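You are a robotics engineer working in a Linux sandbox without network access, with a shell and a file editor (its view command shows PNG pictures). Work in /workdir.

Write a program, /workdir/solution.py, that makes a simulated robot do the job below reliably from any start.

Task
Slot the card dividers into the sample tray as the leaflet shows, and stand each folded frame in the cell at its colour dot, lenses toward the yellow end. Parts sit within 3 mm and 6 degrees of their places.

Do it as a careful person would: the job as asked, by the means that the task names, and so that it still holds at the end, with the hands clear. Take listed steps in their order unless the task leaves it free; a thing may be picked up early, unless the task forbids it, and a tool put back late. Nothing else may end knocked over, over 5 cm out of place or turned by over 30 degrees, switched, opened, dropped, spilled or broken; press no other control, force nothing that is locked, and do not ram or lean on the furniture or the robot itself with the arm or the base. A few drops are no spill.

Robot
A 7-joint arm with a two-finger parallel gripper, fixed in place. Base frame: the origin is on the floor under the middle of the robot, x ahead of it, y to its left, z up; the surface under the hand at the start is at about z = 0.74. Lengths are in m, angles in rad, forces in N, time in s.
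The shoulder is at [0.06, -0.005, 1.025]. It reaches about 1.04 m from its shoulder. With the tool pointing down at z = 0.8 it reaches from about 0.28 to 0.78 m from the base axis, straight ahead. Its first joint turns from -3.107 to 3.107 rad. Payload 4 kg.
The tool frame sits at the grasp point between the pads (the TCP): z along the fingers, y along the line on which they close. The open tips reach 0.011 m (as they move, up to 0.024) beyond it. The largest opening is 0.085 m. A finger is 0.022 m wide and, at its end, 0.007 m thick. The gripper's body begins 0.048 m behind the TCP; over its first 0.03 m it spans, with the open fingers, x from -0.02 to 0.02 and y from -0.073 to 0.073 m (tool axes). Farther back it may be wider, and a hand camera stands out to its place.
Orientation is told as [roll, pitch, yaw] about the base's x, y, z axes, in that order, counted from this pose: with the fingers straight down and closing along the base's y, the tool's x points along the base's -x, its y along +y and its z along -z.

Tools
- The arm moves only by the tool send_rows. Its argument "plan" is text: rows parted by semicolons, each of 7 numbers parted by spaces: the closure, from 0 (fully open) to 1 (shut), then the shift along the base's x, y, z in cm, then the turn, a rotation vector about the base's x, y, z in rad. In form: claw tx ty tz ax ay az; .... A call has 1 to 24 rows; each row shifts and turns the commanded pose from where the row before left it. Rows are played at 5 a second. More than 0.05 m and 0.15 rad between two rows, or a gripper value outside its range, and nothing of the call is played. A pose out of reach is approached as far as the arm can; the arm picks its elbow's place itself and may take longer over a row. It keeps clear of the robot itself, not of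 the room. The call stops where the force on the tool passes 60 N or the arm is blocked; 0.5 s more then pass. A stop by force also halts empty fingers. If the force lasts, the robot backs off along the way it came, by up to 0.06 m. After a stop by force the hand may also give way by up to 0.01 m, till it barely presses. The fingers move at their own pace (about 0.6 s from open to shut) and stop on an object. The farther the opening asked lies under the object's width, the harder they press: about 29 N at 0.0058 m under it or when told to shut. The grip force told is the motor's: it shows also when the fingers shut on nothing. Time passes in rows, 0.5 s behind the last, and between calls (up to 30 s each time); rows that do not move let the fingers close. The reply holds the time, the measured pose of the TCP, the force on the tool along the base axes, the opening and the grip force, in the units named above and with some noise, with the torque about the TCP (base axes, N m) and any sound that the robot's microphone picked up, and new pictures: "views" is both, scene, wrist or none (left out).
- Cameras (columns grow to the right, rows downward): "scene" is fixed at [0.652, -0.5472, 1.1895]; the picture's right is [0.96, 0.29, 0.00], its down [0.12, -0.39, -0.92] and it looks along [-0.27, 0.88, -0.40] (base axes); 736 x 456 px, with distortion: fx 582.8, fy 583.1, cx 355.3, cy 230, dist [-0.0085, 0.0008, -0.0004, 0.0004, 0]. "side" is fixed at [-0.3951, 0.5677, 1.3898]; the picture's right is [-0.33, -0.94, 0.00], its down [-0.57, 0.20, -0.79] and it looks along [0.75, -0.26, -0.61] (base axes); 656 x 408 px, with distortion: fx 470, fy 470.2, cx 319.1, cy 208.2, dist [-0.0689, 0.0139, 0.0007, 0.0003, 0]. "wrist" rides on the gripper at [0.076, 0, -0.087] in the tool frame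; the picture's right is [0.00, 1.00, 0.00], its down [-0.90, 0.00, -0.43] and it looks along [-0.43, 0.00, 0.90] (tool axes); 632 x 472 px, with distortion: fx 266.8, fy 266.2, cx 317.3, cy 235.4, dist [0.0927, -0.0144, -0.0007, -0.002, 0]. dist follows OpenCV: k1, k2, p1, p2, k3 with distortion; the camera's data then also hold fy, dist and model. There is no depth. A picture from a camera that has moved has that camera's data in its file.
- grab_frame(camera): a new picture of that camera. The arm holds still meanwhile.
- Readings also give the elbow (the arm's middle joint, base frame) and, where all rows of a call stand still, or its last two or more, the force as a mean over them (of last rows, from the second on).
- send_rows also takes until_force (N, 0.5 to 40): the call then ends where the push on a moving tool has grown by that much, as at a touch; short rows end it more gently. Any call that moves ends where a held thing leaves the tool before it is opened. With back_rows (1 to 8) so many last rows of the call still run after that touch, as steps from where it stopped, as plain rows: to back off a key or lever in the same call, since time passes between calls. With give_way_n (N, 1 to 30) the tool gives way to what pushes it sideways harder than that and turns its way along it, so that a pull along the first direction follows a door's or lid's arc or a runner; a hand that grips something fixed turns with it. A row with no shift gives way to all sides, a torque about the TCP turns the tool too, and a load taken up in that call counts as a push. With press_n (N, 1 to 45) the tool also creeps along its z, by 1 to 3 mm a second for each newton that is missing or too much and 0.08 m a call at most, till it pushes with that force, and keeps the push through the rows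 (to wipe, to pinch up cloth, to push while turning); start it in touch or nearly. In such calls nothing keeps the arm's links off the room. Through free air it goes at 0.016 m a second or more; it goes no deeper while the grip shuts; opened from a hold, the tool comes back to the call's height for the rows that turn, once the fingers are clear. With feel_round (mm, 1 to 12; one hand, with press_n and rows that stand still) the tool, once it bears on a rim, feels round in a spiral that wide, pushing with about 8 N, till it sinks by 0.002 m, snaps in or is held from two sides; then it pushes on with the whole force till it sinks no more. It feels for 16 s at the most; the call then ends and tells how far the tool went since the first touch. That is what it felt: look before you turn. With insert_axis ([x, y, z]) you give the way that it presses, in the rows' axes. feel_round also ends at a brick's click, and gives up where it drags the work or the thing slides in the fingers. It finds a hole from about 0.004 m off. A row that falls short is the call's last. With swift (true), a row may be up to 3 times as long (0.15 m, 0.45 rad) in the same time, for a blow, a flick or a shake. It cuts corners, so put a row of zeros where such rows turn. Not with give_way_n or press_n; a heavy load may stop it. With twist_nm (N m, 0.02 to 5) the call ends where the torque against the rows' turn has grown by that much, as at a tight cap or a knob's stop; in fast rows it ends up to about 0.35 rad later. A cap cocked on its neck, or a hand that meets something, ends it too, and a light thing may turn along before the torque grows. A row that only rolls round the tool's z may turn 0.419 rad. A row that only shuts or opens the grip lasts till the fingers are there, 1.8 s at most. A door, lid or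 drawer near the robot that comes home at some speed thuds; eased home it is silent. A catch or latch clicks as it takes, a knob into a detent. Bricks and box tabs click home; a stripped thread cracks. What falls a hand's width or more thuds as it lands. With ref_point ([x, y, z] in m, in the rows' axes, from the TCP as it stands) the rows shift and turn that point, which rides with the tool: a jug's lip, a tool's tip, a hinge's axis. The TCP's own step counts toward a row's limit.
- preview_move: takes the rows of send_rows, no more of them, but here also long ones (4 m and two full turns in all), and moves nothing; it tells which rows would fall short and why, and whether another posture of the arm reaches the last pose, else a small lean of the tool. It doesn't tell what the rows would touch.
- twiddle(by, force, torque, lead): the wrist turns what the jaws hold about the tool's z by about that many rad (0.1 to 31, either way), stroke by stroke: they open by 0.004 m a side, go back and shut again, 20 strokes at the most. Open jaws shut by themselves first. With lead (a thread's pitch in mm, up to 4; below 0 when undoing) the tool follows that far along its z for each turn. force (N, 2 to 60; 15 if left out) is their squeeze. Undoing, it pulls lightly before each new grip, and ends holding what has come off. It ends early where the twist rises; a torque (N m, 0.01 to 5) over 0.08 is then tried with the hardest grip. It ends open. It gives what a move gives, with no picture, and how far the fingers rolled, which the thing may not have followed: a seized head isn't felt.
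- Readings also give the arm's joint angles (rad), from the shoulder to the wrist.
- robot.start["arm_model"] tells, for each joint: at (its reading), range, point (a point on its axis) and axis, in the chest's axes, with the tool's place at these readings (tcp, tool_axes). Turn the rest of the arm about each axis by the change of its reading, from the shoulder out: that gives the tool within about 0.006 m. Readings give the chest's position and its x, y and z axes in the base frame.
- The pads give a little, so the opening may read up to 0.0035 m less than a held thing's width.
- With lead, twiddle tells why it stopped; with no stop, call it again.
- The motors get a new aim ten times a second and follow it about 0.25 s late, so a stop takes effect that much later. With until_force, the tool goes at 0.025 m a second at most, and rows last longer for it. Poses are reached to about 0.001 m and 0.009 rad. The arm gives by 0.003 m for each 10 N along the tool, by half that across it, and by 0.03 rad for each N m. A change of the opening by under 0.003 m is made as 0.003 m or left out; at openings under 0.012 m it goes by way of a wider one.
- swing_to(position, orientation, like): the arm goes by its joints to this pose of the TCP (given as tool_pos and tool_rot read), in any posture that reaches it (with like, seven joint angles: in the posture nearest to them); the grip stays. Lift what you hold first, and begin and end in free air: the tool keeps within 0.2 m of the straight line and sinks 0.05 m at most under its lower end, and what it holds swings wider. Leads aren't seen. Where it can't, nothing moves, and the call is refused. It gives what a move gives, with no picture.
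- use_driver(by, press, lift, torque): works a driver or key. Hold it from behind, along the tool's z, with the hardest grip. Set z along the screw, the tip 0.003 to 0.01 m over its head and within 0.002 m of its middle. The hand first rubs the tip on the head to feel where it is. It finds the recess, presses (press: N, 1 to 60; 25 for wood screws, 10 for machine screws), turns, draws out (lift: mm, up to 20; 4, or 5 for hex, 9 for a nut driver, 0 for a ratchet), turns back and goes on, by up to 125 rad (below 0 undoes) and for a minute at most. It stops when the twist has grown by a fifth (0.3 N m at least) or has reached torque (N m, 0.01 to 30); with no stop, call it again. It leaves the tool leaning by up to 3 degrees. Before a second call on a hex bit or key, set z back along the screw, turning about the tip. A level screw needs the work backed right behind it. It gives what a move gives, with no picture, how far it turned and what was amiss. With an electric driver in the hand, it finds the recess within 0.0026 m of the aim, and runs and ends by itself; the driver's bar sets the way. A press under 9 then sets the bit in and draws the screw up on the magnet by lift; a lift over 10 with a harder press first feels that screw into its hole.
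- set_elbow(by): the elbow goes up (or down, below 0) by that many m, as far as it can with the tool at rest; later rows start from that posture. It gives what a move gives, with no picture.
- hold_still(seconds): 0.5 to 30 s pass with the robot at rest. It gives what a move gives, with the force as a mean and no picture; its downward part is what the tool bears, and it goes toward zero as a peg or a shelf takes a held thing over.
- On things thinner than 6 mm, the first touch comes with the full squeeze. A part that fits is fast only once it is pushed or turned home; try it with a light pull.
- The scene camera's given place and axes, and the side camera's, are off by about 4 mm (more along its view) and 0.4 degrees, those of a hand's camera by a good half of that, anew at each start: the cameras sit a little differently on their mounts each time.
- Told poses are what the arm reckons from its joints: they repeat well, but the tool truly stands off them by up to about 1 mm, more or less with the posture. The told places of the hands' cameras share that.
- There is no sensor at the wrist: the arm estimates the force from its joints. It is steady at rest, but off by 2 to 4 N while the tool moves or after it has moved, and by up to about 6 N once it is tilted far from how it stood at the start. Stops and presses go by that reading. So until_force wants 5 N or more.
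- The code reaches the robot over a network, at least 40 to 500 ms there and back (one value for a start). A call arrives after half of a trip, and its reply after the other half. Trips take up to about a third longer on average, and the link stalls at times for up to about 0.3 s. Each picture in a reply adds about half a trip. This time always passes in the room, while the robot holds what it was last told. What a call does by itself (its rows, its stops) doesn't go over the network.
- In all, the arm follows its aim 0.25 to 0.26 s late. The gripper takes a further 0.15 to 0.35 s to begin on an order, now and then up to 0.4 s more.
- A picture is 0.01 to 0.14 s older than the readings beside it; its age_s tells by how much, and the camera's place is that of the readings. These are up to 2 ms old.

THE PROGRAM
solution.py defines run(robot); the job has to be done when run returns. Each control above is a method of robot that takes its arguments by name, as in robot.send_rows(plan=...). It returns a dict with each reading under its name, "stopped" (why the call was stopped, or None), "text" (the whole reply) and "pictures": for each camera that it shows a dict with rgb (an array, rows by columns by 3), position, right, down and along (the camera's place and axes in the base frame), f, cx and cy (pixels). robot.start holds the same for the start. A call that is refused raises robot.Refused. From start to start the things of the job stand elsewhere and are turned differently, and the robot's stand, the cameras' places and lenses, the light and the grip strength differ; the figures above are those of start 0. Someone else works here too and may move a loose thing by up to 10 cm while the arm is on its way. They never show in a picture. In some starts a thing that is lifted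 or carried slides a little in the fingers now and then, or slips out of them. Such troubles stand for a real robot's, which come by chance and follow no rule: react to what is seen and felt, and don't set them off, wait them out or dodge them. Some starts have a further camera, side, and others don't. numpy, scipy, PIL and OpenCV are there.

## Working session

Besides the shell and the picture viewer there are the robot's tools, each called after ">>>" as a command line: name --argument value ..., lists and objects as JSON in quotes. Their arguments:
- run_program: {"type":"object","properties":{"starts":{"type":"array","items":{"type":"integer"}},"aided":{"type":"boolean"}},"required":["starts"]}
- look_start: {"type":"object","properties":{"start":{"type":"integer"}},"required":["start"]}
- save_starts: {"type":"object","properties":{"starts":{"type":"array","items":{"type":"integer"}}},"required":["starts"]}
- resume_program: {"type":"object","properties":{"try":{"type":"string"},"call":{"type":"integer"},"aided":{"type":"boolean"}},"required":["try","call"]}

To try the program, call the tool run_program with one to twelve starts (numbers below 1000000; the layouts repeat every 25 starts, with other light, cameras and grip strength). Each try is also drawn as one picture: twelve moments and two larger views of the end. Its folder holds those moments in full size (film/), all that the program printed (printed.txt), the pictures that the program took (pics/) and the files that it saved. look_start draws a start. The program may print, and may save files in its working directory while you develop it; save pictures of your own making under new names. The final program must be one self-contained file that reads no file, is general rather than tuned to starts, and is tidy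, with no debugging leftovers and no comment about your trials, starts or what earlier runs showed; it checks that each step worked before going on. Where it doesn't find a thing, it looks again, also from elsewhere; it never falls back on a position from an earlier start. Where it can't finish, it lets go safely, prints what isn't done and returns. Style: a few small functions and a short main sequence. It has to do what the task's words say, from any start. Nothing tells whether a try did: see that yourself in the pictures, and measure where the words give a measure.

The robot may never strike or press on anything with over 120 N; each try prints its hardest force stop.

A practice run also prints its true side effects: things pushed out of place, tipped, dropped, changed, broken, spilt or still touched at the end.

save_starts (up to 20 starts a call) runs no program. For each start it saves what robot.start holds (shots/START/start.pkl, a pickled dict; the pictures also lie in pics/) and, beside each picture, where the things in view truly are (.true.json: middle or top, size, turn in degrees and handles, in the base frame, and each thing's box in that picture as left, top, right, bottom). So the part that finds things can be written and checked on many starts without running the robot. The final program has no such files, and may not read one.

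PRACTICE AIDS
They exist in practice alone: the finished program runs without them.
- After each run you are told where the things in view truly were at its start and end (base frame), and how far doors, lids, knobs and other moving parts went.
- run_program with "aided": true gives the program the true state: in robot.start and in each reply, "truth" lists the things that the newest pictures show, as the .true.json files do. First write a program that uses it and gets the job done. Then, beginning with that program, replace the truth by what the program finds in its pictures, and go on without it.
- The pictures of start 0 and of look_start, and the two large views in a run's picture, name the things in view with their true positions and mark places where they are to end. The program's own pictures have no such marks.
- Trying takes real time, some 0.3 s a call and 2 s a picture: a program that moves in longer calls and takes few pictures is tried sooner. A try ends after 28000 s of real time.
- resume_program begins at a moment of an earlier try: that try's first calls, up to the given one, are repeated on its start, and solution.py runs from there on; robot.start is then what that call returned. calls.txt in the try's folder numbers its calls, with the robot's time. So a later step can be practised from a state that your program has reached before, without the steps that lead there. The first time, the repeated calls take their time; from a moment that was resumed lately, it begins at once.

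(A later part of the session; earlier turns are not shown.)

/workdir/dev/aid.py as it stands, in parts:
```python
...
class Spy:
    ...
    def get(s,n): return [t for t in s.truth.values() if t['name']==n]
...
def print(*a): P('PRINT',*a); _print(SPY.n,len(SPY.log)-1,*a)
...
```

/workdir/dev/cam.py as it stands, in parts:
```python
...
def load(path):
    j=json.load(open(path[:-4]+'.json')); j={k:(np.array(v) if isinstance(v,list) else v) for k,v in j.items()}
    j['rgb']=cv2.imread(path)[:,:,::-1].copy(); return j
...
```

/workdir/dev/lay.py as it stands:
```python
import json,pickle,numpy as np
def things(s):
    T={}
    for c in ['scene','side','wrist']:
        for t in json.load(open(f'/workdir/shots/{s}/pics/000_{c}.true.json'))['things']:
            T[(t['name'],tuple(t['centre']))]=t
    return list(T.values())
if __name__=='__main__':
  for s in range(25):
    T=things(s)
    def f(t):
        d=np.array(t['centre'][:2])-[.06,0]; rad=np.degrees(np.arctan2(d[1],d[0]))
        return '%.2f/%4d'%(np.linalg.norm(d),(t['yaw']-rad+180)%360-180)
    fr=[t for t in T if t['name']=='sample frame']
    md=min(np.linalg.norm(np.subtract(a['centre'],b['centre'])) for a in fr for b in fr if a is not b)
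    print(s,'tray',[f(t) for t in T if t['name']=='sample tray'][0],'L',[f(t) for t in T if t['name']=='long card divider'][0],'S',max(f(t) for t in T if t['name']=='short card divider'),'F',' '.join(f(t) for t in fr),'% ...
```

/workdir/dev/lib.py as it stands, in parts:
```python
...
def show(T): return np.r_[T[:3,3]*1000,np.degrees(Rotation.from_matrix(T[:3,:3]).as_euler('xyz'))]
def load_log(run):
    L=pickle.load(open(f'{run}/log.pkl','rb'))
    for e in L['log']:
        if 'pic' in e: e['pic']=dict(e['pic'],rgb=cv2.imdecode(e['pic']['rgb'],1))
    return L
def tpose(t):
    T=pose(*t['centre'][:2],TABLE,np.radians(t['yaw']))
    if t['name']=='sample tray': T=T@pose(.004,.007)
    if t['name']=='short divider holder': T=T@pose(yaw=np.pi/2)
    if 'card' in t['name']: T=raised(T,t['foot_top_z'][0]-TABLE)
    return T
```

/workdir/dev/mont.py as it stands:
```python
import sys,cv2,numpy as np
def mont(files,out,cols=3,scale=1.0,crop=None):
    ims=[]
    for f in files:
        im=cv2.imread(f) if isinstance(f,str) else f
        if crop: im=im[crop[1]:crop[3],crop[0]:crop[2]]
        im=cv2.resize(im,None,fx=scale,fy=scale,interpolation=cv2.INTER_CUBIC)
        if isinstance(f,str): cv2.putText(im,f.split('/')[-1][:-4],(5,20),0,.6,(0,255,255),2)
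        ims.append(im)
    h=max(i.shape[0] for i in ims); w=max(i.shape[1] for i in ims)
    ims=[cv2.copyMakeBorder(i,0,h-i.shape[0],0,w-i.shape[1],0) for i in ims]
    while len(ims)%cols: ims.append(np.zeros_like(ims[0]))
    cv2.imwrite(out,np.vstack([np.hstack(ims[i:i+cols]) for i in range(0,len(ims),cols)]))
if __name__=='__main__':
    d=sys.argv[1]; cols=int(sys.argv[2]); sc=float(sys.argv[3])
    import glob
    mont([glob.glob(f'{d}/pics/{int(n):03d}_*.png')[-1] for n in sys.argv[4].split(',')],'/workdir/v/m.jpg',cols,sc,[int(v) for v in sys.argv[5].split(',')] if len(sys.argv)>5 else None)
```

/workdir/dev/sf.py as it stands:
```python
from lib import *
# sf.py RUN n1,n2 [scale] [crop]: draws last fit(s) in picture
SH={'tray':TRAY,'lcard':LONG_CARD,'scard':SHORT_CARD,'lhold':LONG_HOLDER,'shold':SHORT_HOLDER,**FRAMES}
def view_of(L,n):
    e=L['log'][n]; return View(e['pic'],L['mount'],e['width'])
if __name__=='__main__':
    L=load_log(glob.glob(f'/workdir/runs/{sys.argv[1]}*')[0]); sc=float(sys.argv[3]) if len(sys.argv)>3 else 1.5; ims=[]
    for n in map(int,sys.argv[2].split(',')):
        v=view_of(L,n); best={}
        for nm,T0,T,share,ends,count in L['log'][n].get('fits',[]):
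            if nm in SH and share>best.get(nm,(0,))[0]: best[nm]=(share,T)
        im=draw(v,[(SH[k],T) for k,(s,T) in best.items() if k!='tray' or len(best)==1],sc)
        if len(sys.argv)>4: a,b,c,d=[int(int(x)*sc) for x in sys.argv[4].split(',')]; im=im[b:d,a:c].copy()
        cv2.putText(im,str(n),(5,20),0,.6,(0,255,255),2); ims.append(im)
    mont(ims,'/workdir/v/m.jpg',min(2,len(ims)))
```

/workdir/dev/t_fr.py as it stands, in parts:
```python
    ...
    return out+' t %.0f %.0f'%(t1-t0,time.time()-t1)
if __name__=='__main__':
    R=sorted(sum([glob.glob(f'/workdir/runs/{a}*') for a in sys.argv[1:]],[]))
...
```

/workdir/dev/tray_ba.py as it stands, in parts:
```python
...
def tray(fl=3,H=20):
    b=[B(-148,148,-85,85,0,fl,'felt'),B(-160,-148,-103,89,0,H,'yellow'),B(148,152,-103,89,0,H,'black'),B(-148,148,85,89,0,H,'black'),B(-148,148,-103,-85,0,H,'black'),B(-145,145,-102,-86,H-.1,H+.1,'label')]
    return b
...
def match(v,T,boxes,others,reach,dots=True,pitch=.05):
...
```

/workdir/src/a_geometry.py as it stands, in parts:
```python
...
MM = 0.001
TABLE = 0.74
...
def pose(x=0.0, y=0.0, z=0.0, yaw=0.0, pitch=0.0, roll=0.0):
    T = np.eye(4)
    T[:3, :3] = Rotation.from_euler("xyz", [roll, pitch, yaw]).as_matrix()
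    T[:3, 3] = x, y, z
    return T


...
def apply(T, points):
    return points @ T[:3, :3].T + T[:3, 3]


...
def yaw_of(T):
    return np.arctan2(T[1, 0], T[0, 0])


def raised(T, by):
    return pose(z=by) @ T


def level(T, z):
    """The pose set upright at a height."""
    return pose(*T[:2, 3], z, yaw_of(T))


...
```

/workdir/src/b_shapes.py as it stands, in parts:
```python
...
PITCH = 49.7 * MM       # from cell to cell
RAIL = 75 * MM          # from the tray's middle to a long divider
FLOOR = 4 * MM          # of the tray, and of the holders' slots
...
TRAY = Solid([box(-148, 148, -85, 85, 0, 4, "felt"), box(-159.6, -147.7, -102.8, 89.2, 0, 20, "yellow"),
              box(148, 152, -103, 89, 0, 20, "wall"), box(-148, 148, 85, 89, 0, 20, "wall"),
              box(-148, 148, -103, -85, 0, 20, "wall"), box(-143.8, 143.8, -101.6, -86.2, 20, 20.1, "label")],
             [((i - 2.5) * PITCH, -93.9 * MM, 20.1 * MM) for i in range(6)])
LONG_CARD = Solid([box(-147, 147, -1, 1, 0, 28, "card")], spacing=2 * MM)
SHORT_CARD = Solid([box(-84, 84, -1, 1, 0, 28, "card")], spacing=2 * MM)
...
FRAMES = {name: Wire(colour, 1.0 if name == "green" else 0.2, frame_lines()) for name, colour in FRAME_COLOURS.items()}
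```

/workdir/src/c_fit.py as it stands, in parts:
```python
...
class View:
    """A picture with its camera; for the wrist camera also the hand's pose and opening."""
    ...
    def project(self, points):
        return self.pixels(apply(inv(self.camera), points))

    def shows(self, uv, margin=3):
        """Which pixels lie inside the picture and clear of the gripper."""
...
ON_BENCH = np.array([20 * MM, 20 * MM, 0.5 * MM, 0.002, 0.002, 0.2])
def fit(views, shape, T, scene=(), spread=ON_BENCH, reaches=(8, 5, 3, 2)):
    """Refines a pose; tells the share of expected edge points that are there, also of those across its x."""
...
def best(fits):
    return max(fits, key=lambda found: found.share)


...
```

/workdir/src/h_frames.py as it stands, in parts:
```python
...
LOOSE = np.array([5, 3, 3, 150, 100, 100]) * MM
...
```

View /workdir/v/m.jpg

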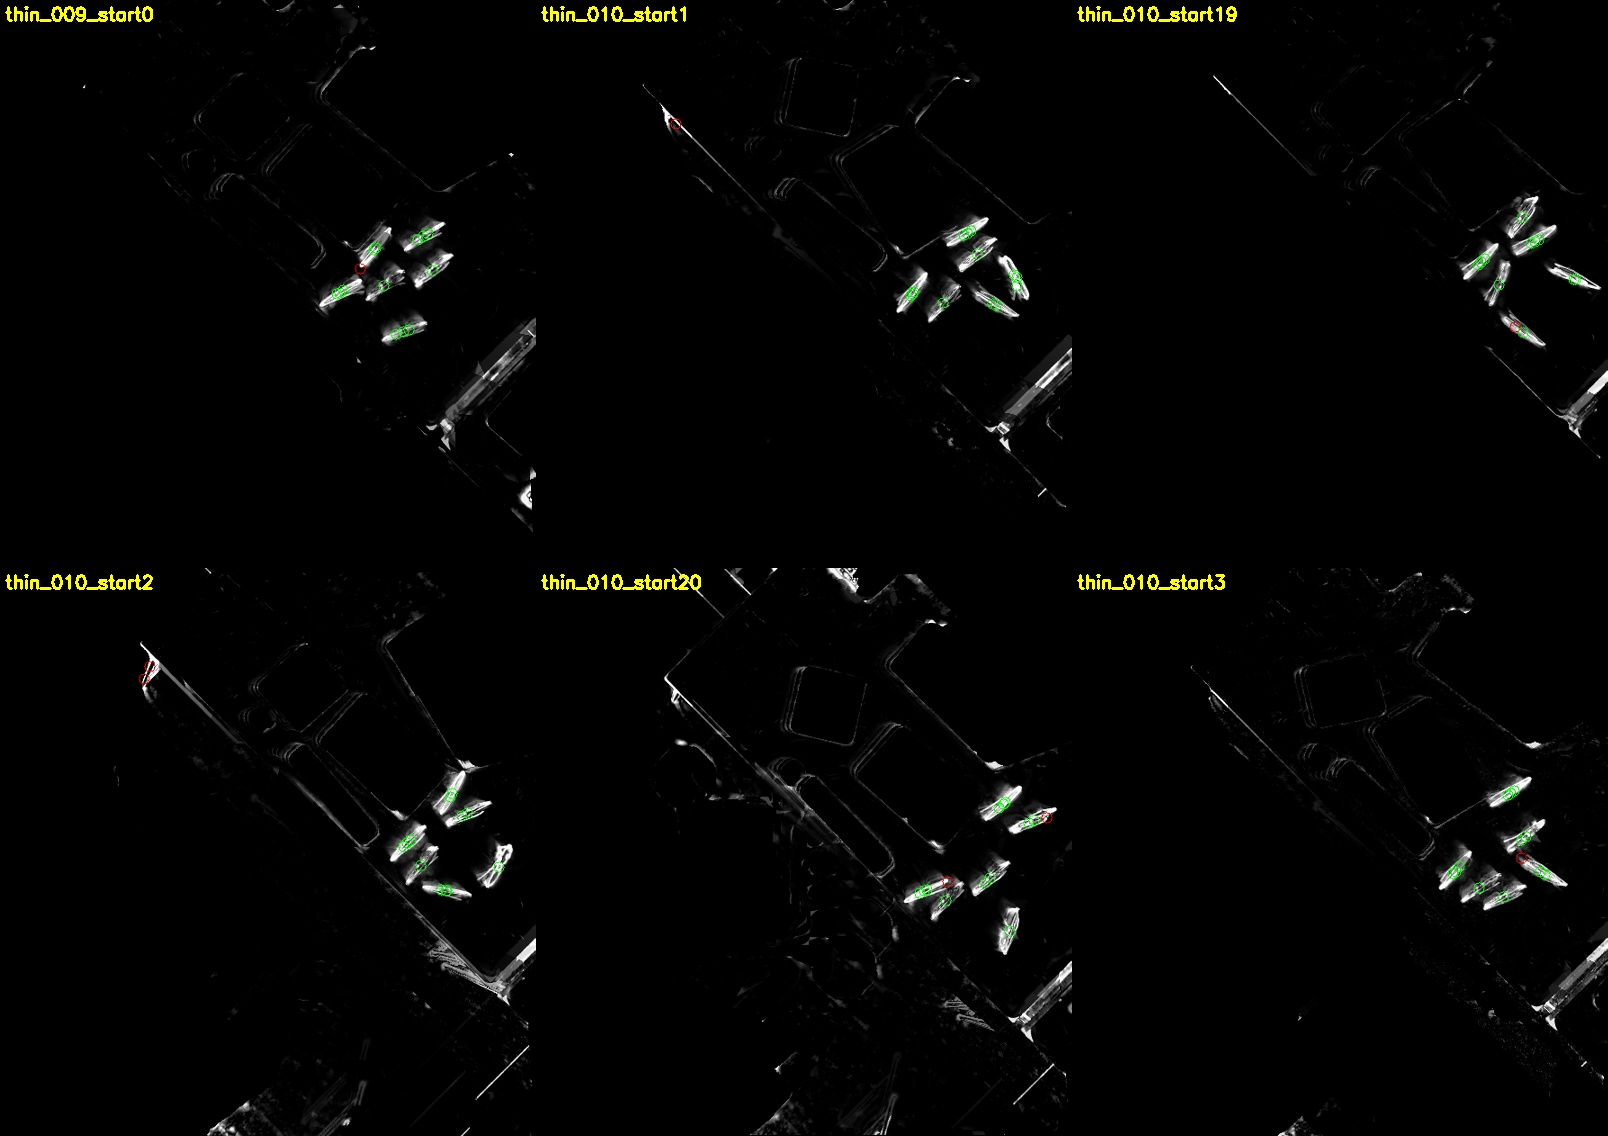

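```bash
cd /workdir/runs; python3 - <<'E'
import glob,re,numpy as np
np.set_printoptions(suppress=True,linewidth=200,precision=2)
A={}
for f in sorted(glob.glob('01[01]_*/log.txt')):
    for l in open(f):
        m=re.match(r'(\d+) (\d+) (\S+) (\w+) ([\d.]+) ([\d.]+) (\d+) d \[(.*)\] true (\S+) (\S+) (\S+) yaw (\S+) tilt (\d+)',l)
        if m and m[4] in 'black red brown blue pink green'.split():
            A.setdefault((m[3],m[4]),[]).append([float(m[k]) for k in (5,7,9,10,12)])
for k in sorted(A):
    a=np.array(A[k]); print(k,len(a),'share',np.percentile(a[:,0],(0,20,50)),'n',np.median(a[:,1]),'x',np.percentile(a[:,2],(5,50,95)),'y',np.percentile(a[:,3],(5,50,95)),'yaw',np.percentile(a[:,4],(5,50,95)))
E
cat ../dev/t_reach.py; grep -h "fell short\|falls short" -r 011_start19/*.txt | head -3; head -c 1500 011_start19/calls.txt
```

```text
('place_frame', 'black') 16 share [0.69 0.72 0.74] n 303.5 x [-1.05 -0.25  0.35] y [-0.42  0.65  1.12] yaw [-0.5  -0.1   0.43]
('place_frame', 'blue') 14 share [0.73 0.75 0.77] n 330.0 x [-0.9   0.    0.57] y [-0.88 -0.25  0.7 ] yaw [-0.47 -0.    0.4 ]
('place_frame', 'brown') 15 share [0.21 0.63 0.69] n 209.0 x [-2.34 -0.2   0.73] y [-0.96  0.3   3.48] yaw [-0.53  0.2   1.18]
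('place_frame', 'green') 14 share [0.63 0.67 0.7 ] n 289.5 x [-0.94 -0.25  0.37] y [-1.14 -0.4   1.  ] yaw [-0.6  -0.15  0.6 ]
('place_frame', 'pink') 15 share [0.38 0.47 0.51] n 211.0 x [-1.63  0.4   0.93] y [-1.15  0.2   0.76] yaw [-0.63 -0.1   0.96]
('place_frame', 'red') 15 share [0.16 0.74 0.76] n 313.0 x [-2.07 -0.2   0.63] y [-0.43  0.4   1.86] yaw [-2.18 -0.1   0.36]
('place_frame/held_frame', 'black') 32 share [0.81 0.87 0.89] n 311.5 x [-1.  -0.5  0.5] y [-0.99 -0.    1.22] yaw [-0.34  0.15  0.63]
('place_frame/held_frame', 'blue') 28 share [0.87 0.88 0.9 ] n 315.5 x [-1.03 -0.25  0.82] y [-1.13  0.2   1.16] yaw [-0.36  0.15  0.59]
('place_frame/held_frame', 'brown') 30 share [0.32 0.8  0.84] n 250.5 x [-1.3 -0.3  2.4] y [-12.26   0.3    2.1 ] yaw [-0.5  -0.    1.87]
('place_frame/held_frame', 'green') 28 share [0.76 0.81 0.86] n 299.0 x [-0.56  0.1   0.99] y [-0.56  0.1   1.22] yaw [-0.3   0.    0.46]
('place_frame/held_frame', 'pink') 30 share [0.63 0.68 0.71] n 250.0 x [-4.12 -0.75  4.41] y [-0.76  0.    0.82] yaw [-0.4   0.1   0.51]
('place_frame/held_frame', 'red') 30 share [0.39 0.82 0.85] n 300.5 x [-1.6  -0.6   0.11] y [-0.63  0.3   0.82] yaw [-2.53  0.1   0.61]
('place_frame/take_frame/held_frame', 'black') 32 share [0.92 0.95 0.96] n 328.5 x [-1.74  0.05  1.1 ] y [-0.92  0.05  0.64] yaw [-0.3   0.2   0.54]
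('place_frame/take_frame/held_frame', 'blue') 28 share [0.59 0.9  0.95] n 329.5 x [-0.7  -0.05  0.8 ] y [-0.8  0.2  1. ] yaw [-0.5   0.15  0.56]
('place_frame/take_frame/held_frame', 'brown') 30 share [0.31 0.84 0.94] n 332.0 x [-6.3   0.2   3.66] y [-12.22   0.3    7.19] yaw [-0.5   0.1   1.35]
('place_frame/take_frame/held_frame', 'green') 28 share [0.84 0.88 0.93] n 319.0 x [-1.06  0.1   1.86] y [-0.9   0.15  0.73] yaw [-0.13  0.15  0.63]
('place_frame/take_frame/held_frame', 'pink') 30 share [0.78 0.81 0.86] n 294.5 x [-1.01 -0.    3.4 ] y [-0.91 -0.3   1.06] yaw [-0.35  0.2   0.75]
('place_frame/take_frame/held_frame', 'red') 30 share [0.31 0.95 0.96] n 332.5 x [-1.26 -0.2   2.65] y [-0.26  0.    1.92] yaw [-0.7  -0.05  0.41]
('place_frame/take_frame/visit', 'black') 17 share [0.78 0.79 0.81] n 335.0 x [-0.92 -0.5   0.7 ] y [-0.8   0.2   1.18] yaw [-0.44  0.2   0.6 ]
('place_frame/take_frame/visit', 'blue') 17 share [0.77 0.8  0.86] n 348.0 x [-0.42  0.    0.94] y [-0.88  0.2   0.96] yaw [-0.42 -0.1   0.34]
('place_frame/take_frame/visit', 'brown') 20 share [0.8  0.84 0.88] n 361.0 x [-0.41  0.    0.72] y [-0.73 -0.05  1.01] yaw [-0.6  -0.    0.62]
('place_frame/take_frame/visit', 'green') 21 share [0.25 0.58 0.62] n 260.0 x [-0.9 -0.2  1.2] y [-0.8  0.3  0.8] yaw [-1.   0.2  0.6]
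('place_frame/take_frame/visit', 'pink') 17 share [0.8  0.82 0.85] n 347.0 x [-1.08 -0.2   0.78] y [-0.42  0.2   1.42] yaw [-0.44  0.1   0.4 ]
('place_frame/take_frame/visit', 'red') 20 share [0.83 0.85 0.87] n 369.0 x [-0.9  0.   0.9] y [-0.52  0.    0.71] yaw [-0.41  0.    0.41]
from lib import *
from lay import things
def effort(T): return 100*max(0,stretch(T)-REACH)+(polar(T)[3]/np.pi)**6
for s in range(25):
    TT=things(s); tray=tpose([t for t in TT if t['name']=='sample tray'][0])
    F=[tpose(t) for t in TT if t['name']=='sample frame']; out=''
    for i,frame in enumerate(F):
        target=tray@pose((i-2.5)*PITCH-.0079,0,FLOOR,-np.pi/2); opts=[]
        for pitch in range(-16,31,2):
          for roll in range(-24,25,2):
            for A in (np.eye(4),HALF_TURN):
                G=lambda r: pose(0,.005,.03)@A@pose(pitch=np.radians(pitch),roll=np.radians(r))@pose(z=TIP-.008)
                e=effort(frame@G(roll))+effort(target@G(0))
                opts.append((e+(abs(pitch)/20)**2*.3+(abs(roll)/15)**2*.3,pitch,roll,e))
        c=min(opts)
        if c[1] or c[2] or c[3]>.5: out+=' [%d p%d r%d e%.2f]'%(i,*c[1:])
    print(s,out)
1 1.1 s send_rows
2 4.8 s swing_to
3 6.8 s send_rows
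4 11.3 s send_rows
5 11.5 s grab_frame
6 14.2 s send_rows
7 14.7 s grab_frame
8 16.8 s send_rows
9 17.1 s grab_frame
10 19.0 s send_rows
11 19.3 s grab_frame
12 22.0 s send_rows
13 22.2 s grab_frame
14 24.2 s send_rows
15 24.4 s grab_frame
16 26.4 s send_rows
17 26.6 s grab_frame
18 28.6 s send_rows
19 28.8 s grab_frame
20 31.5 s send_rows
21 31.8 s grab_frame
22 37.8 s send_rows
23 38.1 s grab_frame
24 42.4 s send_rows
25 42.7 s grab_frame
26 47.0 s send_rows
27 47.3 s grab_frame
28 49.4 s send_rows
29 53.0 s send_rows
30 53.2 s grab_frame
31 54.8 s send_rows
32 55.0 s grab_frame
33 56.3 s send_rows
34 57.7 s send_rows
35 58.9 s send_rows
36 62.4 s send_rows
37 62.7 s grab_frame
38 64.4 s send_rows
39 64.7 s grab_frame
40 66.6 s send_rows
41 67.6 s send_rows
42 69.6 s send_rows
43 71.4 s send_rows
44 72.5 s send_rows
45 77.9 s send_rows
46 78.2 s grab_frame
47 79.9 s send_rows
48 84.9 s send_rows
49 85.2 s grab_frame
50 86.5 s send_rows
51 86.8 s grab_frame
52 87.9 s send_rows
53 89.3 s send_rows
54 90.4 s send_rows
55 94.4 s send_rows
56 94.7 s grab_frame
57 97.1 s send_rows
58 97.3 s grab_frame
59 98.5 s send_rows
60 99.5 s send_rows
61 100.5 s send_rows
62 101.4 s send_rows
63 102.4 s send_rows
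64 104.4 s send_rows
65 105.8 s send_rows
66 107.1 s send_rows
67 111.1 s send_rows
68 111.3 s grab_frame
69 113.0 s send_rows
70 116.7 s send_rows
71 116.9 s grab_frame
72 118.3 s send_rows
73 118.5 s grab_frame
74 119.8 s send_
```

```bash
cd /workdir/dev; cat > t_pink.py <<'E'
from lib import *
from multiprocessing import Pool
SEATS=[(LONG_CARD,pose(0,y,FLOOR,np.pi)) for y in (RAIL,-RAIL)]+[(SHORT_CARD,pose((n-2)*PITCH,0,FLOOR,np.pi/2)) for n in range(5)]
def one(r):
    cv2.setNumThreads(1); L=pickle.load(open(r+'/log.pkl','rb')); out=[]
    for n,e in enumerate(L['log']):
        F=e.get('fits',[])
        if not(len(F)>=2 and F[0][0]=='tray' and F[1][0] in COLS): continue
        kind='held' if len(F)>2 else 'tray'
        v=View(dict(e['pic'],rgb=cv2.imdecode(e['pic']['rgb'],1)),L['mount'],e['width']); tray=level(F[0][2],TABLE); c=F[1][0]
        scene=[(TRAY,tray)]+[(s,tray@T) for s,T in SEATS]
        ts=[t for t in e['truth'] if t['name']=='sample frame']; t=min(ts,key=lambda t:norm(np.subtract(t['centre'],F[1][2][:3,3])))
        if t['tilt']>12: continue
        G=raised(tpose(t),t['foot_top_z'][0]-TABLE); tt=[t for t in e['truth'] if t['name']=='sample tray']
        if tt: G=tray@inv(tpose(tt[0]))@G
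        row=f'{r[14:]} {n} {kind} {c} tilt {t["tilt"]}'
        for light in LIGHT:
            FRAMES[c].lightness=light
            f=best(fit([v],FRAMES[c],F[1][1]@pose(dx*MM),scene,ON_BENCH if kind=='tray' else LOOSE,(8,5,3,2)) for dx in (-6,0,6))
            row+=' | %.2f %s'%(f.share,show(inv(f.pose)@G)[[0,1,5]])
        out.append(row)
    return out
COLS=sys.argv[1].split(','); LIGHT=(.2,.5,1)
if __name__=='__main__':
    for o in Pool(2).imap(one,sorted(glob.glob('/workdir/runs/01[01]*'))):
        for l in o: print(l)
E
OMP_NUM_THREADS=1 python3 t_pink.py pink
```

```text
010_start1 65 held pink tilt 1 | 0.71 [-3.41 -0.66 -0.38] | 0.67 [-3.96 -0.65 -0.47] | 0.62 [-1.33 -0.83 -0.51]
010_start1 66 tray pink tilt 0 | 0.59 [ 0.86 -1.23 -0.83] | 0.55 [ 1.79 -1.82 -1.03] | 0.47 [ 2.39 -2.19 -0.93]
010_start2 65 held pink tilt 1 | 0.73 [-0.12 -0.69  0.5 ] | 0.66 [-0.93 -0.7   0.38] | 0.57 [ 0.96 -0.88  0.36]
010_start2 66 tray pink tilt 0 | 0.49 [ 0.74 -0.49  0.71] | 0.50 [-2.56  0.28  0.41] | 0.51 [-2.38  0.62  0.75]
010_start20 64 held pink tilt 3 | 0.72 [ 5.2  -0.15  0.67] | 0.58 [ 8.01 -0.26  0.89] | 0.42 [-0.54  1.52  2.29]
010_start20 65 tray pink tilt 0 | 0.51 [ 0.32 -0.25  2.18] | 0.49 [0.31 0.22 1.92] | 0.50 [0.3  0.92 1.28]
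010_start3 65 held pink tilt 1 | 0.75 [-0.35 -1.44  0.25] | 0.67 [-0.75 -1.42  0.16] | 0.62 [-1.21 -1.38  0.11]
010_start3 66 tray pink tilt 0 | 0.62 [ 0.17 -0.99 -0.35] | 0.55 [ 0.34 -1.53  0.11] | 0.46 [ 1.33 -2.01  0.19]
011_start10 70 held pink tilt 1 | 0.80 [ 0.55 -0.57  0.2 ] | 0.68 [-0.68 -0.46  0.13] | 0.58 [-1.21 -0.44  0.15]
011_start10 71 tray pink tilt 0 | 0.54 [ 0.67 -0.88 -0.06] | 0.45 [-2.41 -0.06  0.39] | 0.47 [-2.45  0.25  0.49]
011_start11 99 held pink tilt 0 | 0.72 [-0.37 -0.2  -0.47] | 0.65 [-4.   -0.   -0.67] | 0.60 [-1.98 -0.15 -0.6 ]
011_start11 100 tray pink tilt 0 | 0.58 [ 0.74 -0.93 -1.02] | 0.48 [ 0.26 -1.49 -0.57] | 0.36 [-0.32 -1.68 -0.46]
011_start12 65 held pink tilt 0 | 0.68 [-4.74  0.5   0.26] | 0.65 [-2.33  0.37  0.19] | 0.59 [-2.38  0.36  0.18]
011_start12 66 tray pink tilt 0 | 0.49 [0.58 0.55 0.43] | 0.47 [-2.89  1.37  0.52] | 0.46 [-0.25  1.7   0.39]
011_start13 96 held pink tilt 4 | 0.66 [ 1.88 -0.16  0.53] | 0.58 [ 1.23 -0.03  0.64] | 0.55 [ 1.3  -0.12  0.69]
011_start13 97 tray pink tilt 0 | 0.51 [-0.05 -0.47  0.28] | 0.48 [0.16 0.25 0.47] | 0.47 [0.11 0.46 0.36]
011_start14 64 held pink tilt 1 | 0.68 [-0.45 -0.8  -0.1 ] | 0.62 [-6.16 -0.43 -0.4 ] | 0.58 [-8.12 -0.22 -0.81]
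011_start14 65 tray pink tilt 0 | 0.60 [ 1.6  -1.49 -1.04] | 0.42 [ 1.53 -1.99 -0.52] | 0.38 [ 1.8  -2.43 -0.45]
011_start4 65 held pink tilt 0 | 0.66 [-2.51 -0.77 -0.63] | 0.65 [-1.76 -0.77 -0.92] | 0.63 [-1.83 -0.77 -0.97]
011_start4 66 tray pink tilt 0 | 0.49 [ 0.54 -0.31  0.12] | 0.42 [-3.    0.55  0.15] | 0.45 [ 0.23  0.76 -0.06]
011_start5 65 held pink tilt 1 | 0.71 [ 0.17 -0.44 -0.21] | 0.62 [ 0.12 -0.43 -0.24] | 0.58 [-1.16 -0.34 -0.27]
011_start5 66 tray pink tilt 0 | 0.53 [ 0.94 -0.08 -0.07] | 0.47 [-1.43  0.8   0.3 ] | 0.48 [-1.25  1.03  0.28]
011_start6 87 held pink tilt 0 | 0.74 [ 0.35 -1.12  0.25] | 0.71 [ 2.24 -1.07  0.26] | 0.74 [ 1.42 -1.13  0.32]
011_start6 88 tray pink tilt 0 | 0.51 [-0.61 -0.65  0.7 ] | 0.44 [ 3.02 -0.06  1.15] | 0.45 [-0.66  0.83  0.75]
011_start7 64 held pink tilt 0 | 0.79 [ 0.43 -0.57 -0.42] | 0.74 [-1.03 -0.51 -0.51] | 0.68 [-1.85 -0.47 -0.53]
011_start7 65 tray pink tilt 0 | 0.59 [ 0.75 -0.39 -0.44] | 0.43 [-2.29 -0.8  -0.37] | 0.45 [ 1.56 -1.38  0.46]
011_start8 68 held pink tilt 1 | 0.70 [-0.39 -1.04  0.12] | 0.61 [-1.25 -1.09 -0.05] | 0.54 [-2.71 -1.   -0.16]
011_start8 69 tray pink tilt 0 | 0.52 [ 1.56 -0.09  0.18] | 0.49 [-1.91  0.81  0.26] | 0.56 [-2.2   1.07  0.21]
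011_start9 94 held pink tilt 1 | 0.70 [-1.73 -0.32  0.14] | 0.67 [-3.17 -0.24  0.04] | 0.63 [-2.22 -0.3   0.03]
011_start9 95 tray pink tilt 0 | 0.47 [ 0.6   0.06 -0.37] | 0.47 [-2.71  1.09 -0.02] | 0.46 [ 0.17  1.33 -0.33]
```

```bash
cd /workdir/dev; python3 - <<'E'
from sf import *
ims=[]
for r,ns in (('011_start14',(64,65)),('011_start12',(65,66))):
    L=load_log(f'/workdir/runs/{r}')
    for n in ns:
        v=view_of(L,n); F=L['log'][n]['fits']; T=max(F[1:],key=lambda f:f[3])[2]
        uv=v.project(apply(T,FRAMES['pink'].points)); uv=uv[v.shows(uv)]; c=np.int32((uv.min(0)+uv.max(0))/2); x0=np.clip(c[0]-80,0,470); y0=np.clip(c[1]-120,0,232)
        raw=cv2.resize(L['log'][n]['pic']['rgb'][:,:,::-1],None,fx=3,fy=3,interpolation=cv2.INTER_CUBIC)
        ims.append(raw[3*y0:3*y0+720,3*x0:3*x0+480].copy())
mont(ims,'/workdir/v/m.jpg',4)
E
```

```text
(no output)
```

View /workdir/v/m.jpg

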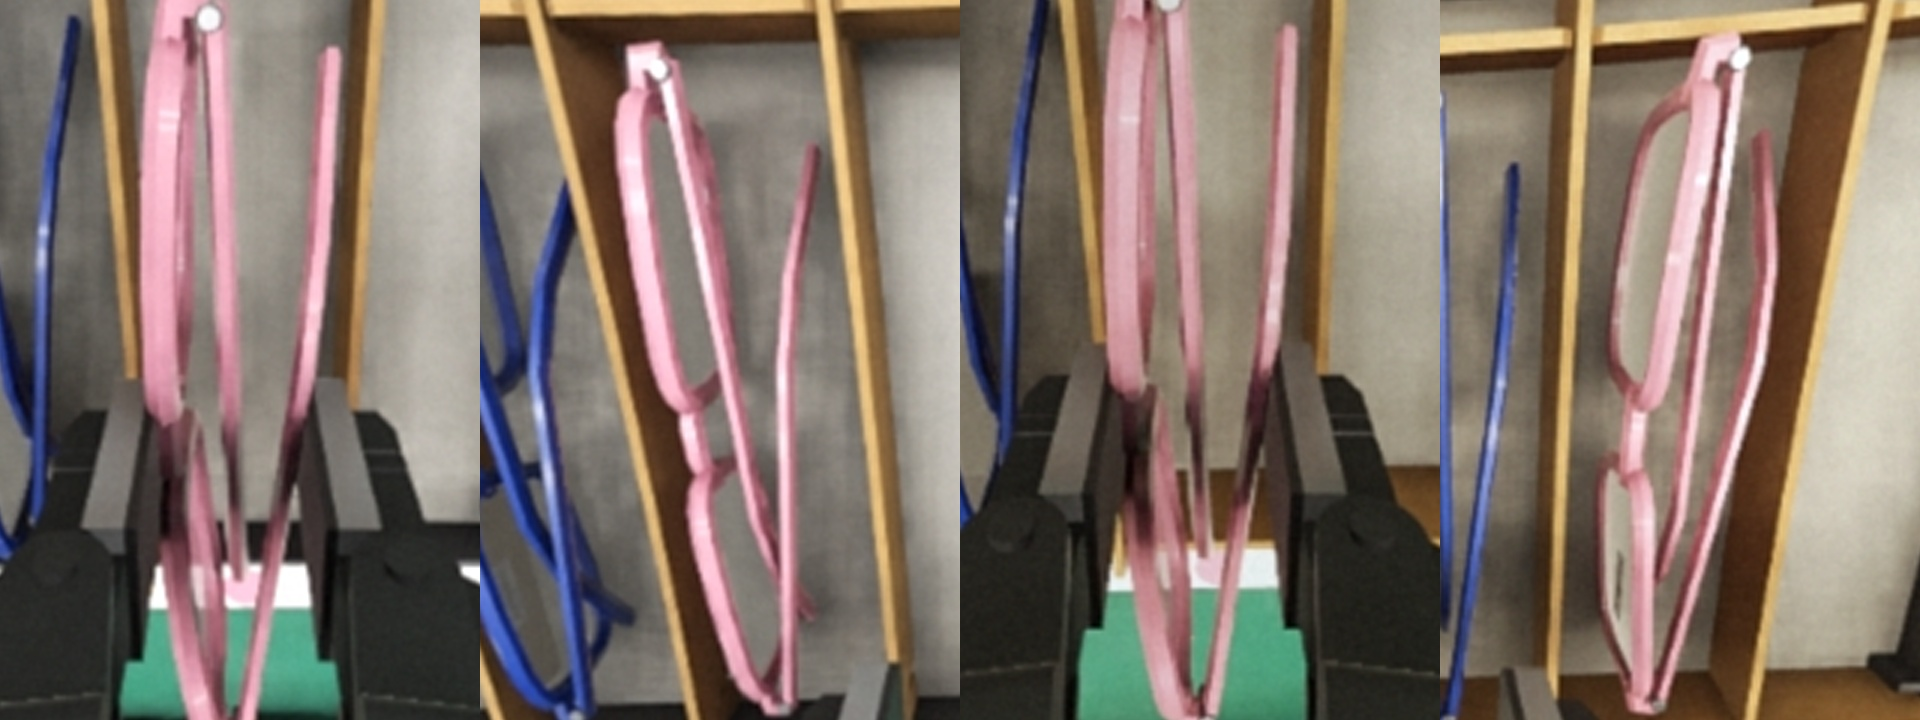

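```bash
cd /workdir/dev; python3 - <<'E'
s=open('t_pink.py').read()
s=s.replace("LIGHT=(.2,.5,1)","LIGHT=(.2,0,-.15)").replace("row=f'{r[14:]} {n} {kind} {c} tilt {t[\"tilt\"]}'","row=[]").replace("row+=' | %.2f %s'%(f.share,show(inv(f.pose)@G)[[0,1,5]])","row.append([f.share,*show(inv(f.pose)@G)[[0,1,5]]])").replace("out.append(row)","out.append((c,kind,row))")
s=s[:s.index("    for o in Pool")]+'''    A={}
    for o in Pool(2).imap(one,sorted(glob.glob('/workdir/runs/01[01]*'))):
        for c,k,row in o: A.setdefault((c,k),[]).append(row)
    for k,a in sorted(A.items()):
        a=np.array(a); print(k,len(a),' | '.join('%.2f %s %s'%(np.median(b[:,0]),b[:,1:].mean(0),abs(b[:,1:]).max(0)) for b in a.transpose(1,0,2)))
'''
open('t_pink.py','w').write(s)
E
OMP_NUM_THREADS=1 python3 t_pink.py pink,red,brown,black,green,blue
```

```text
('black', 'held') 16 0.88 [-0.37  0.12  0.03] [1.78 0.9  0.88] | 0.78 [-0.26  0.05  0.02] [1.82 1.11 0.9 ] | 0.71 [-1.45  0.23  0.09] [6.13 1.21 1.12]
('black', 'tray') 16 0.74 [-0.14  0.51 -0.14] [1.34 1.5  0.8 ] | 0.72 [-0.33  0.67 -0.07] [1.84 1.67 0.69] | 0.71 [-0.14  0.51 -0.11] [1.36 1.45 0.82]
('blue', 'held') 14 0.90 [ 0.27 -0.31  0.14] [1.23 1.03 0.63] | 0.86 [ 0.67 -0.36  0.21] [1.66 1.   0.74] | 0.71 [-2.5  -0.83  0.56] [6.34 1.92 0.99]
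('blue', 'tray') 14 0.77 [ 0.3  -0.41 -0.02] [1.03 1.09 0.6 ] | 0.82 [ 0.26 -0.44 -0.01] [1.17 1.27 0.75] | 0.54 [-1.12 -0.75  0.11] [6.22 2.34 1.44]
('brown', 'held') 14 0.85 [ 0.19 -0.03 -0.03] [1.92 1.68 0.67] | 0.65 [-0.07  0.05  0.03] [3.65 1.76 1.01] | 0.77 [ 0.08 -0.03 -0.03] [3.28 1.57 1.07]
('brown', 'tray') 15 0.70 [0.11 0.1  0.11] [4.44 3.13 3.02] | 0.66 [ 0.18 -0.07  0.08] [1.45 1.1  0.78] | 0.62 [-0.89  0.37 -0.06] [7.43 4.14 1.19]
('green', 'held') 14 0.90 [ 0.95 -0.4   0.03] [2.28 1.2  0.46] | 0.82 [ 1.84 -0.37  0.12] [3.64 1.22 0.56] | 0.84 [ 0.36 -0.39 -0.01] [2.71 1.24 0.53]
('green', 'tray') 14 0.74 [ 0.31 -0.69 -0.11] [1.62 1.31 0.73] | 0.79 [ 0.38 -0.91 -0.11] [2.01 1.61 0.72] | 0.62 [ 0.35 -0.68 -0.11] [1.7  1.27 0.72]
('pink', 'held') 15 0.71 [-0.36 -0.56  0.05] [5.2  1.44 0.67] | 0.83 [ 0.49 -0.64  0.14] [1.45 1.55 0.69] | 0.70 [ 0.8  -0.75  0.28] [4.46 1.6  0.86]
('pink', 'tray') 15 0.52 [ 0.63 -0.51  0.03] [1.6  1.49 2.18] | 0.77 [ 0.15 -0.62 -0.15] [0.94 1.42 0.99] | 0.70 [ 0.17 -0.7   0.01] [2.27 1.51 0.85]
('red', 'held') 14 0.85 [-0.37  0.15  0.02] [1.34 0.86 0.52] | 0.80 [0.22 0.09 0.11] [1.26 0.77 0.59] | 0.64 [-3.2   0.28 -0.13] [5.41 1.12 0.68]
('red', 'tray') 15 0.76 [-0.27  0.21 -0.27] [6.37 1.66 3.27] | 0.79 [-0.01  0.25 -0.04] [4.7  1.47 1.27] | 0.37 [ 0.55 -0.06 -0.29] [5.45 2.56 4.2 ]
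```

```bash
cd /workdir/dev; cat lay.py; python3 - <<'E'
from lib import *
from lay import things
for s in range(25):
    TT=things(s); tray=tpose([t for t in TT if t['name']=='sample tray'][0])
    c=[t for t in TT if t['name']=='short card divider']; h=np.mean([t['centre'][:2] for t in c],0)
    pol=lambda p:'(%.2f %4.0f)'%(np.hypot(p[0]-.06,p[1]),np.degrees(np.arctan2(p[1],p[0]-.06)))
    tin=[t for t in TT if 'tin' in t['name']]
    F=[t['centre'] for t in TT if t['name']=='sample frame']
    print(s,'tray',pol(tray[:2,3]),'%4.0f'%np.degrees(yaw_of(tray)),'sh',pol(h),apply(inv(tray),np.r_[h,0])[:2],'tin',[pol(t['centre']) for t in tin],'frames r %.2f-%.2f'%(min(np.hypot(f[0]-.06,f[1]) for f in F),max(np.hypot(f[0]-.06,f[1]) for f in F)))
d=pickle.load(open('/workdir/shots/0/start.pkl','rb')); print(d['arm_model'])
E
```

```text
import json,pickle,numpy as np
def things(s):
    T={}
    for c in ['scene','side','wrist']:
        for t in json.load(open(f'/workdir/shots/{s}/pics/000_{c}.true.json'))['things']:
            T[(t['name'],tuple(t['centre']))]=t
    return list(T.values())
if __name__=='__main__':
  for s in range(25):
    T=things(s)
    def f(t):
        d=np.array(t['centre'][:2])-[.06,0]; rad=np.degrees(np.arctan2(d[1],d[0]))
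        return '%.2f/%4d'%(np.linalg.norm(d),(t['yaw']-rad+180)%360-180)
    fr=[t for t in T if t['name']=='sample frame']
    md=min(np.linalg.norm(np.subtract(a['centre'],b['centre'])) for a in fr for b in fr if a is not b)
    print(s,'tray',[f(t) for t in T if t['name']=='sample tray'][0],'L',[f(t) for t in T if t['name']=='long card divider'][0],'S',max(f(t) for t in T if t['name']=='short card divider'),'F',' '.join(f(t) for t in fr),'%.3f'%md)
0 tray (0.54   48)  -42 sh (0.61   79) [-0.32 -0.02] tin [] frames r 0.39-0.66
1 tray (0.59   41)  -58 sh (0.69   71) [-0.35 -0.04] tin [] frames r 0.48-0.78
2 tray (0.65   38)  -43 sh (0.65   65) [-0.3  -0.02] tin [] frames r 0.58-0.82
3 tray (0.58   41)  -59 sh (0.61   72) [-0.3  -0.11] tin [] frames r 0.50-0.75
4 tray (0.51   45)  -46 sh (0.62   73) [-0.3   0.03] tin [] frames r 0.43-0.73
5 tray (0.48   47)  -43 sh (0.60   78) [-0.31  0.03] tin [] frames r 0.42-0.74
6 tray (0.50   39)  -43 sh (0.55   71) [-0.3 -0. ] tin [] frames r 0.47-0.86
7 tray (0.53   47)  -65 sh (0.67   75) [-0.31 -0.06] tin [] frames r 0.39-0.78
8 tray (0.58   33)  -44 sh (0.59   63) [-0.3   0.01] tin ['(0.42   61)'] frames r 0.54-0.82
9 tray (0.51   50)  -42 sh (0.63   80) [-0.32  0.03] tin [] frames r 0.41-0.68
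10 tray (0.50   -4)  -88 sh (0.61   25) [-0.29  0.06] tin [] frames r 0.42-0.82
11 tray (0.58   47)  -51 sh (0.60   76) [-0.28 -0.09] tin [] frames r 0.49-0.85
12 tray (0.58   48)  -44 sh (0.60   74) [-0.27 -0.05] tin ['(0.47   84)'] frames r 0.49-0.76
13 tray (0.60   53)  -35 sh (0.72   82) [-0.35  0.05] tin [] frames r 0.42-0.71
14 tray (0.61   56)  -58 sh (0.68   84) [-0.29 -0.13] tin ['(0.51   93)'] frames r 0.44-0.79
15 tray (0.53   40)  -46 sh (0.63   72) [-0.33  0.02] tin ['(0.43   79)'] frames r 0.47-0.76
16 tray (0.55   45)  -54 sh (0.62   76) [-0.31 -0.07] tin [] frames r 0.47-0.69
17 tray (0.52   42)  -35 sh (0.62   70) [-0.28  0.09] tin [] frames r 0.47-0.78
18 tray (0.55   50)  -48 sh (0.67   76) [-0.31  0.  ] tin ['(0.52   87)'] frames r 0.44-0.77
19 tray (0.71   41)  -54 sh (0.67   68) [-0.3  -0.14] tin [] frames r 0.60-0.84
20 tray (0.59   31)  -42 sh (0.59   66) [-0.35 -0.01] tin [] frames r 0.51-0.84
21 tray (0.62   49)  -63 sh (0.70   77) [-0.29 -0.12] tin ['(0.51   79)'] frames r 0.55-0.76
22 tray (0.50   47)  -46 sh (0.62   79) [-0.33  0.  ] tin [] frames r 0.38-0.77
23 tray (0.65   52)  -36 sh (0.70   78) [-0.31 -0.01] tin [] frames r 0.47-0.81
24 tray (0.57   53)  -58 sh (0.72   77) [-0.3  -0.02] tin [] frames r 0.46-0.65
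{'at': [0.04189, 0.38188, -0.57893, 1.39696, 0.20874, 1.42297, 2.52427], 'range': [[-3.05433, 3.05433], [-2.19911, 2.19911], [-3.05433, 3.05433], [0.03491, 2.53073], [-3.05433, 3.05433], [-2.04204, 2.04204], [-3.05433, 3.05433]], 'point': [[0.06, 0.0, -0.1284], [0.0602, -0.0054, 0.0], [0.1388, -0.0085, 0.1952], [0.2137, 0.0, 0.3918], [0.3783, 0.1247, 0.3625], [0.4636, 0.1855, 0.3469], [0.4637, 0.1856, 0.1795]], 'axis': [[0.0, 0.0, 1.0], [-0.0418, 0.9991, 0.0], [-0.3723, -0.0156, -0.928], [-0.5423, 0.8151, 0.2039], [-0.8062, -0.5731, 0.1467], [-0.5795, 0.815, -0.001], [-0.0012, 0.0004, 1.0]], 'slides': [False, False, False, False, False, False, False], 'tcp': [0.4638, 0.1855, 0.0374], 'tool_axes': [[-1.0, -0.0009, -0.0012], [-0.0009, 1.0, -0.0004], [0.0012, -0.0004, -1.0]]}
```

```bash
cd /workdir/dev; python3 - <<'E'
from lib import *
from lay import things
o=''
for s in range(25):
    TT=things(s); d=pickle.load(open(f'/workdir/shots/{s}/start.pkl','rb')); p=d['tool_pos']; az=lambda p:np.degrees(np.arctan2(p[1],p[0]-.06))
    A=[az(t['centre']) for t in TT if 'frame' in t['name'] or 'card' in t['name']]
    o+='%d: hand %.0f r %.2f z %.2f things %.0f..%.0f | '%(s,az(p),np.hypot(p[0]-.06,p[1]),p[2],min(A),max(A))+'\n'*(s%3==2)
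print(o)
E
cd ../runs; python3 - <<'E'
import glob,re,numpy as np
np.set_printoptions(suppress=True,linewidth=200,precision=2)
A={}
for f in sorted(glob.glob('01[01]_*/log.txt')):
    for l in open(f):
        m=re.match(r'(\d+) (\d+) (\S+) (\w+) ([\d.]+) ([\d.]+) (\d+) d ',l)
        if m and m[4] not in 'black red brown blue pink green'.split():
            A.setdefault((m[3],m[4]),[]).append([float(m[k]) for k in (5,6,7)])
for k in sorted(A):
    a=np.array(A[k]); print(k,len(a),*np.percentile(a,(0,5,50),axis=0).T)
E
grep -h "feel" 011_start1[0-2]/log.txt | cut -c1-120 | head -40
```

```text
0: hand 25 r 0.44 z 1.06 things -0..85 | 1: hand 46 r 0.42 z 1.02 things 6..77 | 2: hand 11 r 0.38 z 1.05 things 2..70 | 
3: hand -3 r 0.48 z 0.98 things 0..75 | 4: hand 44 r 0.50 z 0.98 things -4..80 | 5: hand 2 r 0.48 z 0.99 things 4..81 | 
6: hand 7 r 0.44 z 0.98 things -3..78 | 7: hand 57 r 0.42 z 1.02 things 0..79 | 8: hand 45 r 0.44 z 1.02 things -9..69 | 
9: hand 15 r 0.40 z 1.04 things -7..86 | 10: hand -4 r 0.40 z 1.07 things -48..29 | 11: hand 61 r 0.43 z 0.99 things -0..81 | 
12: hand 82 r 0.45 z 1.05 things -4..80 | 13: hand 33 r 0.49 z 1.04 things 11..86 | 14: hand 89 r 0.45 z 1.04 things 8..88 | 
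15: hand 81 r 0.45 z 1.04 things 0..76 | 16: hand 56 r 0.45 z 1.03 things -4..83 | 17: hand 7 r 0.40 z 1.07 things -13..75 | 
18: hand 98 r 0.46 z 1.00 things 5..80 | 19: hand 22 r 0.39 z 1.04 things -1..74 | 20: hand -7 r 0.48 z 1.00 things -7..73 | 
21: hand 77 r 0.44 z 1.03 things 4..80 | 22: hand 47 r 0.50 z 1.00 things 0..85 | 23: hand 68 r 0.41 z 0.99 things 7..84 | 
24: hand 35 r 0.49 z 0.98 things 1..82 | 
('insert_card/insert_card', 'lcard') 74 [0.66 0.73 0.88] [1. 1. 1.] [16.   55.65 95.5 ]
('insert_card/insert_card', 'scard') 158 [0.53 0.65 0.81] [0. 0. 1.] [55. 67. 88.]
('insert_card/insert_card', 'tray') 116 [0.74 0.81 0.95] [0.47 0.74 0.96] [ 53.    83.25 135.  ]
('insert_card/insert_card/visit', 'tray') 118 [0.79 0.94 0.97] [0.   0.84 0.95] [ 93.  164.7 278. ]
('inspect_card', 'lcard') 148 [0.04 0.05 0.84] [0. 0. 1.] [ 16.  21. 205.]
('inspect_card', 'scard') 316 [0.06 0.07 0.98] [0. 0. 1.] [ 11.  16. 243.]
('inspect_card/visit', 'tray') 116 [0.65 0.81 0.96] [0.55 0.72 0.94] [187. 208. 277.]
('place_frame/visit', 'tray') 178 [0.57 0.7  0.84] [0.44 0.68 0.79] [ 66.    81.55 167.5 ]
('take_card', 'lcard') 34 [0.63 0.84 0.94] [1. 1. 1.] [129.  172.3 191.5]
('take_card', 'scard') 80 [0.62 0.73 0.89] [0.5 0.5 0.5] [111.  129.9 157.5]
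('take_card/visit', 'lhold') 34 [1. 1. 1.] [1. 1. 1.] [ 99.  115.  127.5]
('take_card/visit', 'shold') 80 [0.96 0.98 1.  ] [0.98 1.   1.  ] [ 82.    84.95 125.  ]
44 15 insert_card/insert_card/feel z 48.9 F [0.5, -0.2, 4.1] w 2.5 None 
65 18 insert_card/insert_card/feel z 53.9 F [-0.5, 2.2, 1.3] w 2.5 None 
88 23 insert_card/insert_card/feel z 47.8 F [0.8, 1.7, 2.0] w 2.5 None 
113 28 insert_card/insert_card/feel z 57.0 F [1.3, -1.2, 2.4] w 2.5 stopped in row 6: the force on the tool changed by a
134 33 insert_card/insert_card/feel z 39.8 F [0.4, -1.0, 2.2] w 2.5 None 
156 38 insert_card/insert_card/feel z 39.6 F [0.7, -0.8, 1.0] w 2.5 None 
180 43 insert_card/insert_card/feel z 40.8 F [1.0, -1.1, 1.7] w 2.5 None 
200 48 insert_card/insert_card/feel z 40.5 F [0.9, -1.2, 1.4] w 2.5 None 
218 52 place_frame/feel z 52.4 F [1.2, 0.0, 4.6] w 24.0 None 
236 56 place_frame/feel z 52.5 F [0.6, -0.4, 5.7] w 24.0 None 
256 60 place_frame/feel z 56.6 F [2.5, -1.0, -0.1] w 26.5 stopped in row 10: the force on the tool changed by as much as
278 66 place_frame/feel z 52.0 F [0.9, -1.6, 6.8] w 24.0 None 
295 70 place_frame/feel z 52.3 F [2.4, 0.5, 5.7] w 23.5 None 
312 74 place_frame/feel z 52.0 F [0.4, -0.3, 0.0] w 23.5 stopped in row 9: the force on the tool changed by as much as w
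46 15 insert_card/insert_card/feel z 50.8 F [-4.2, -0.2, 3.7] w 2.9 None 
62 18 insert_card/insert_card/feel z 54.0 F [-4.1, 1.2, 1.6] w 2.4 None 
87 23 insert_card/insert_card/feel z 47.8 F [-2.0, 1.8, 1.8] w 2.4 None 
109 28 insert_card/insert_card/feel z 41.0 F [-1.1, 0.6, 1.9] w 2.4 None 
131 33 insert_card/insert_card/feel z 53.8 F [-2.3, 0.6, 1.2] w 2.4 stopped in row 7: the force on the tool changed by a
153 38 insert_card/insert_card/feel z 58.5 F [-1.7, -0.8, 1.4] w 2.4 stopped in row 7: the force on the tool changed by 
176 43 insert_card/insert_card/feel z 39.8 F [-1.0, -0.6, 1.0] w 2.4 None 
199 48 insert_card/insert_card/feel z 38.7 F [-1.3, 0.6, 1.7] w 2.4 None 
219 52 place_frame/feel z 52.4 F [-1.1, 0.0, 1.8] w 23.3 stopped in row 10: the force on the tool changed by as much as 
313 91 place_frame/feel z 51.3 F [-1.3, -1.8, 5.7] w 24.5 None 
330 95 place_frame/feel z 51.0 F [-0.6, -0.9, 6.7] w 23.5 None 
349 99 place_frame/feel z 51.3 F [-1.1, -0.4, 5.6] w 24.0 None 
366 103 place_frame/feel z 53.9 F [-1.0, 0.6, 2.3] w 24.0 stopped in row 10: the force on the tool changed by as much as
47 15 insert_card/insert_card/feel z 47.1 F [-2.4, 0.7, 0.8] w 2.4 None 
67 20 insert_card/insert_card/feel z 47.7 F [-0.5, 0.6, 0.3] w 2.4 None 
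88 25 insert_card/insert_card/feel z 39.9 F [-0.8, -1.7, 1.8] w 2.4 None 
107 30 insert_card/insert_card/feel z 40.8 F [-2.0, -0.4, 2.0] w 2.4 None 
128 35 insert_card/insert_card/feel z 53.9 F [-1.3, 0.7, -0.1] w 2.4 stopped in row 7: the force on the tool changed by 
152 40 insert_card/insert_card/feel z 53.3 F [-1.6, -0.8, -1.3] w 2.4 stopped in row 7: the force on the tool changed by
173 45 insert_card/insert_card/feel z 40.5 F [-0.7, 0.4, 2.1] w 2.4 None 
192 49 place_frame/feel z 52.0 F [-0.9, -2.3, 4.7] w 24.1 None 
208 53 place_frame/feel z 52.9 F [-0.8, -0.8, 3.5] w 24.1 None 
224 57 place_frame/feel z 51.9 F [-1.6, 0.8, 4.3] w 24.1 None 
240 61 place_frame/feel z 52.3 F [0.8, -0.4, 3.5] w 24.1 None 
260 65 place_frame/feel z 52.9 F [-0.7, -1.4, 3.0] w 24.1 None 
285 71 place_frame/feel z 53.0 F [-0.1, -1.0, 4.0] w 24.1 None 
```

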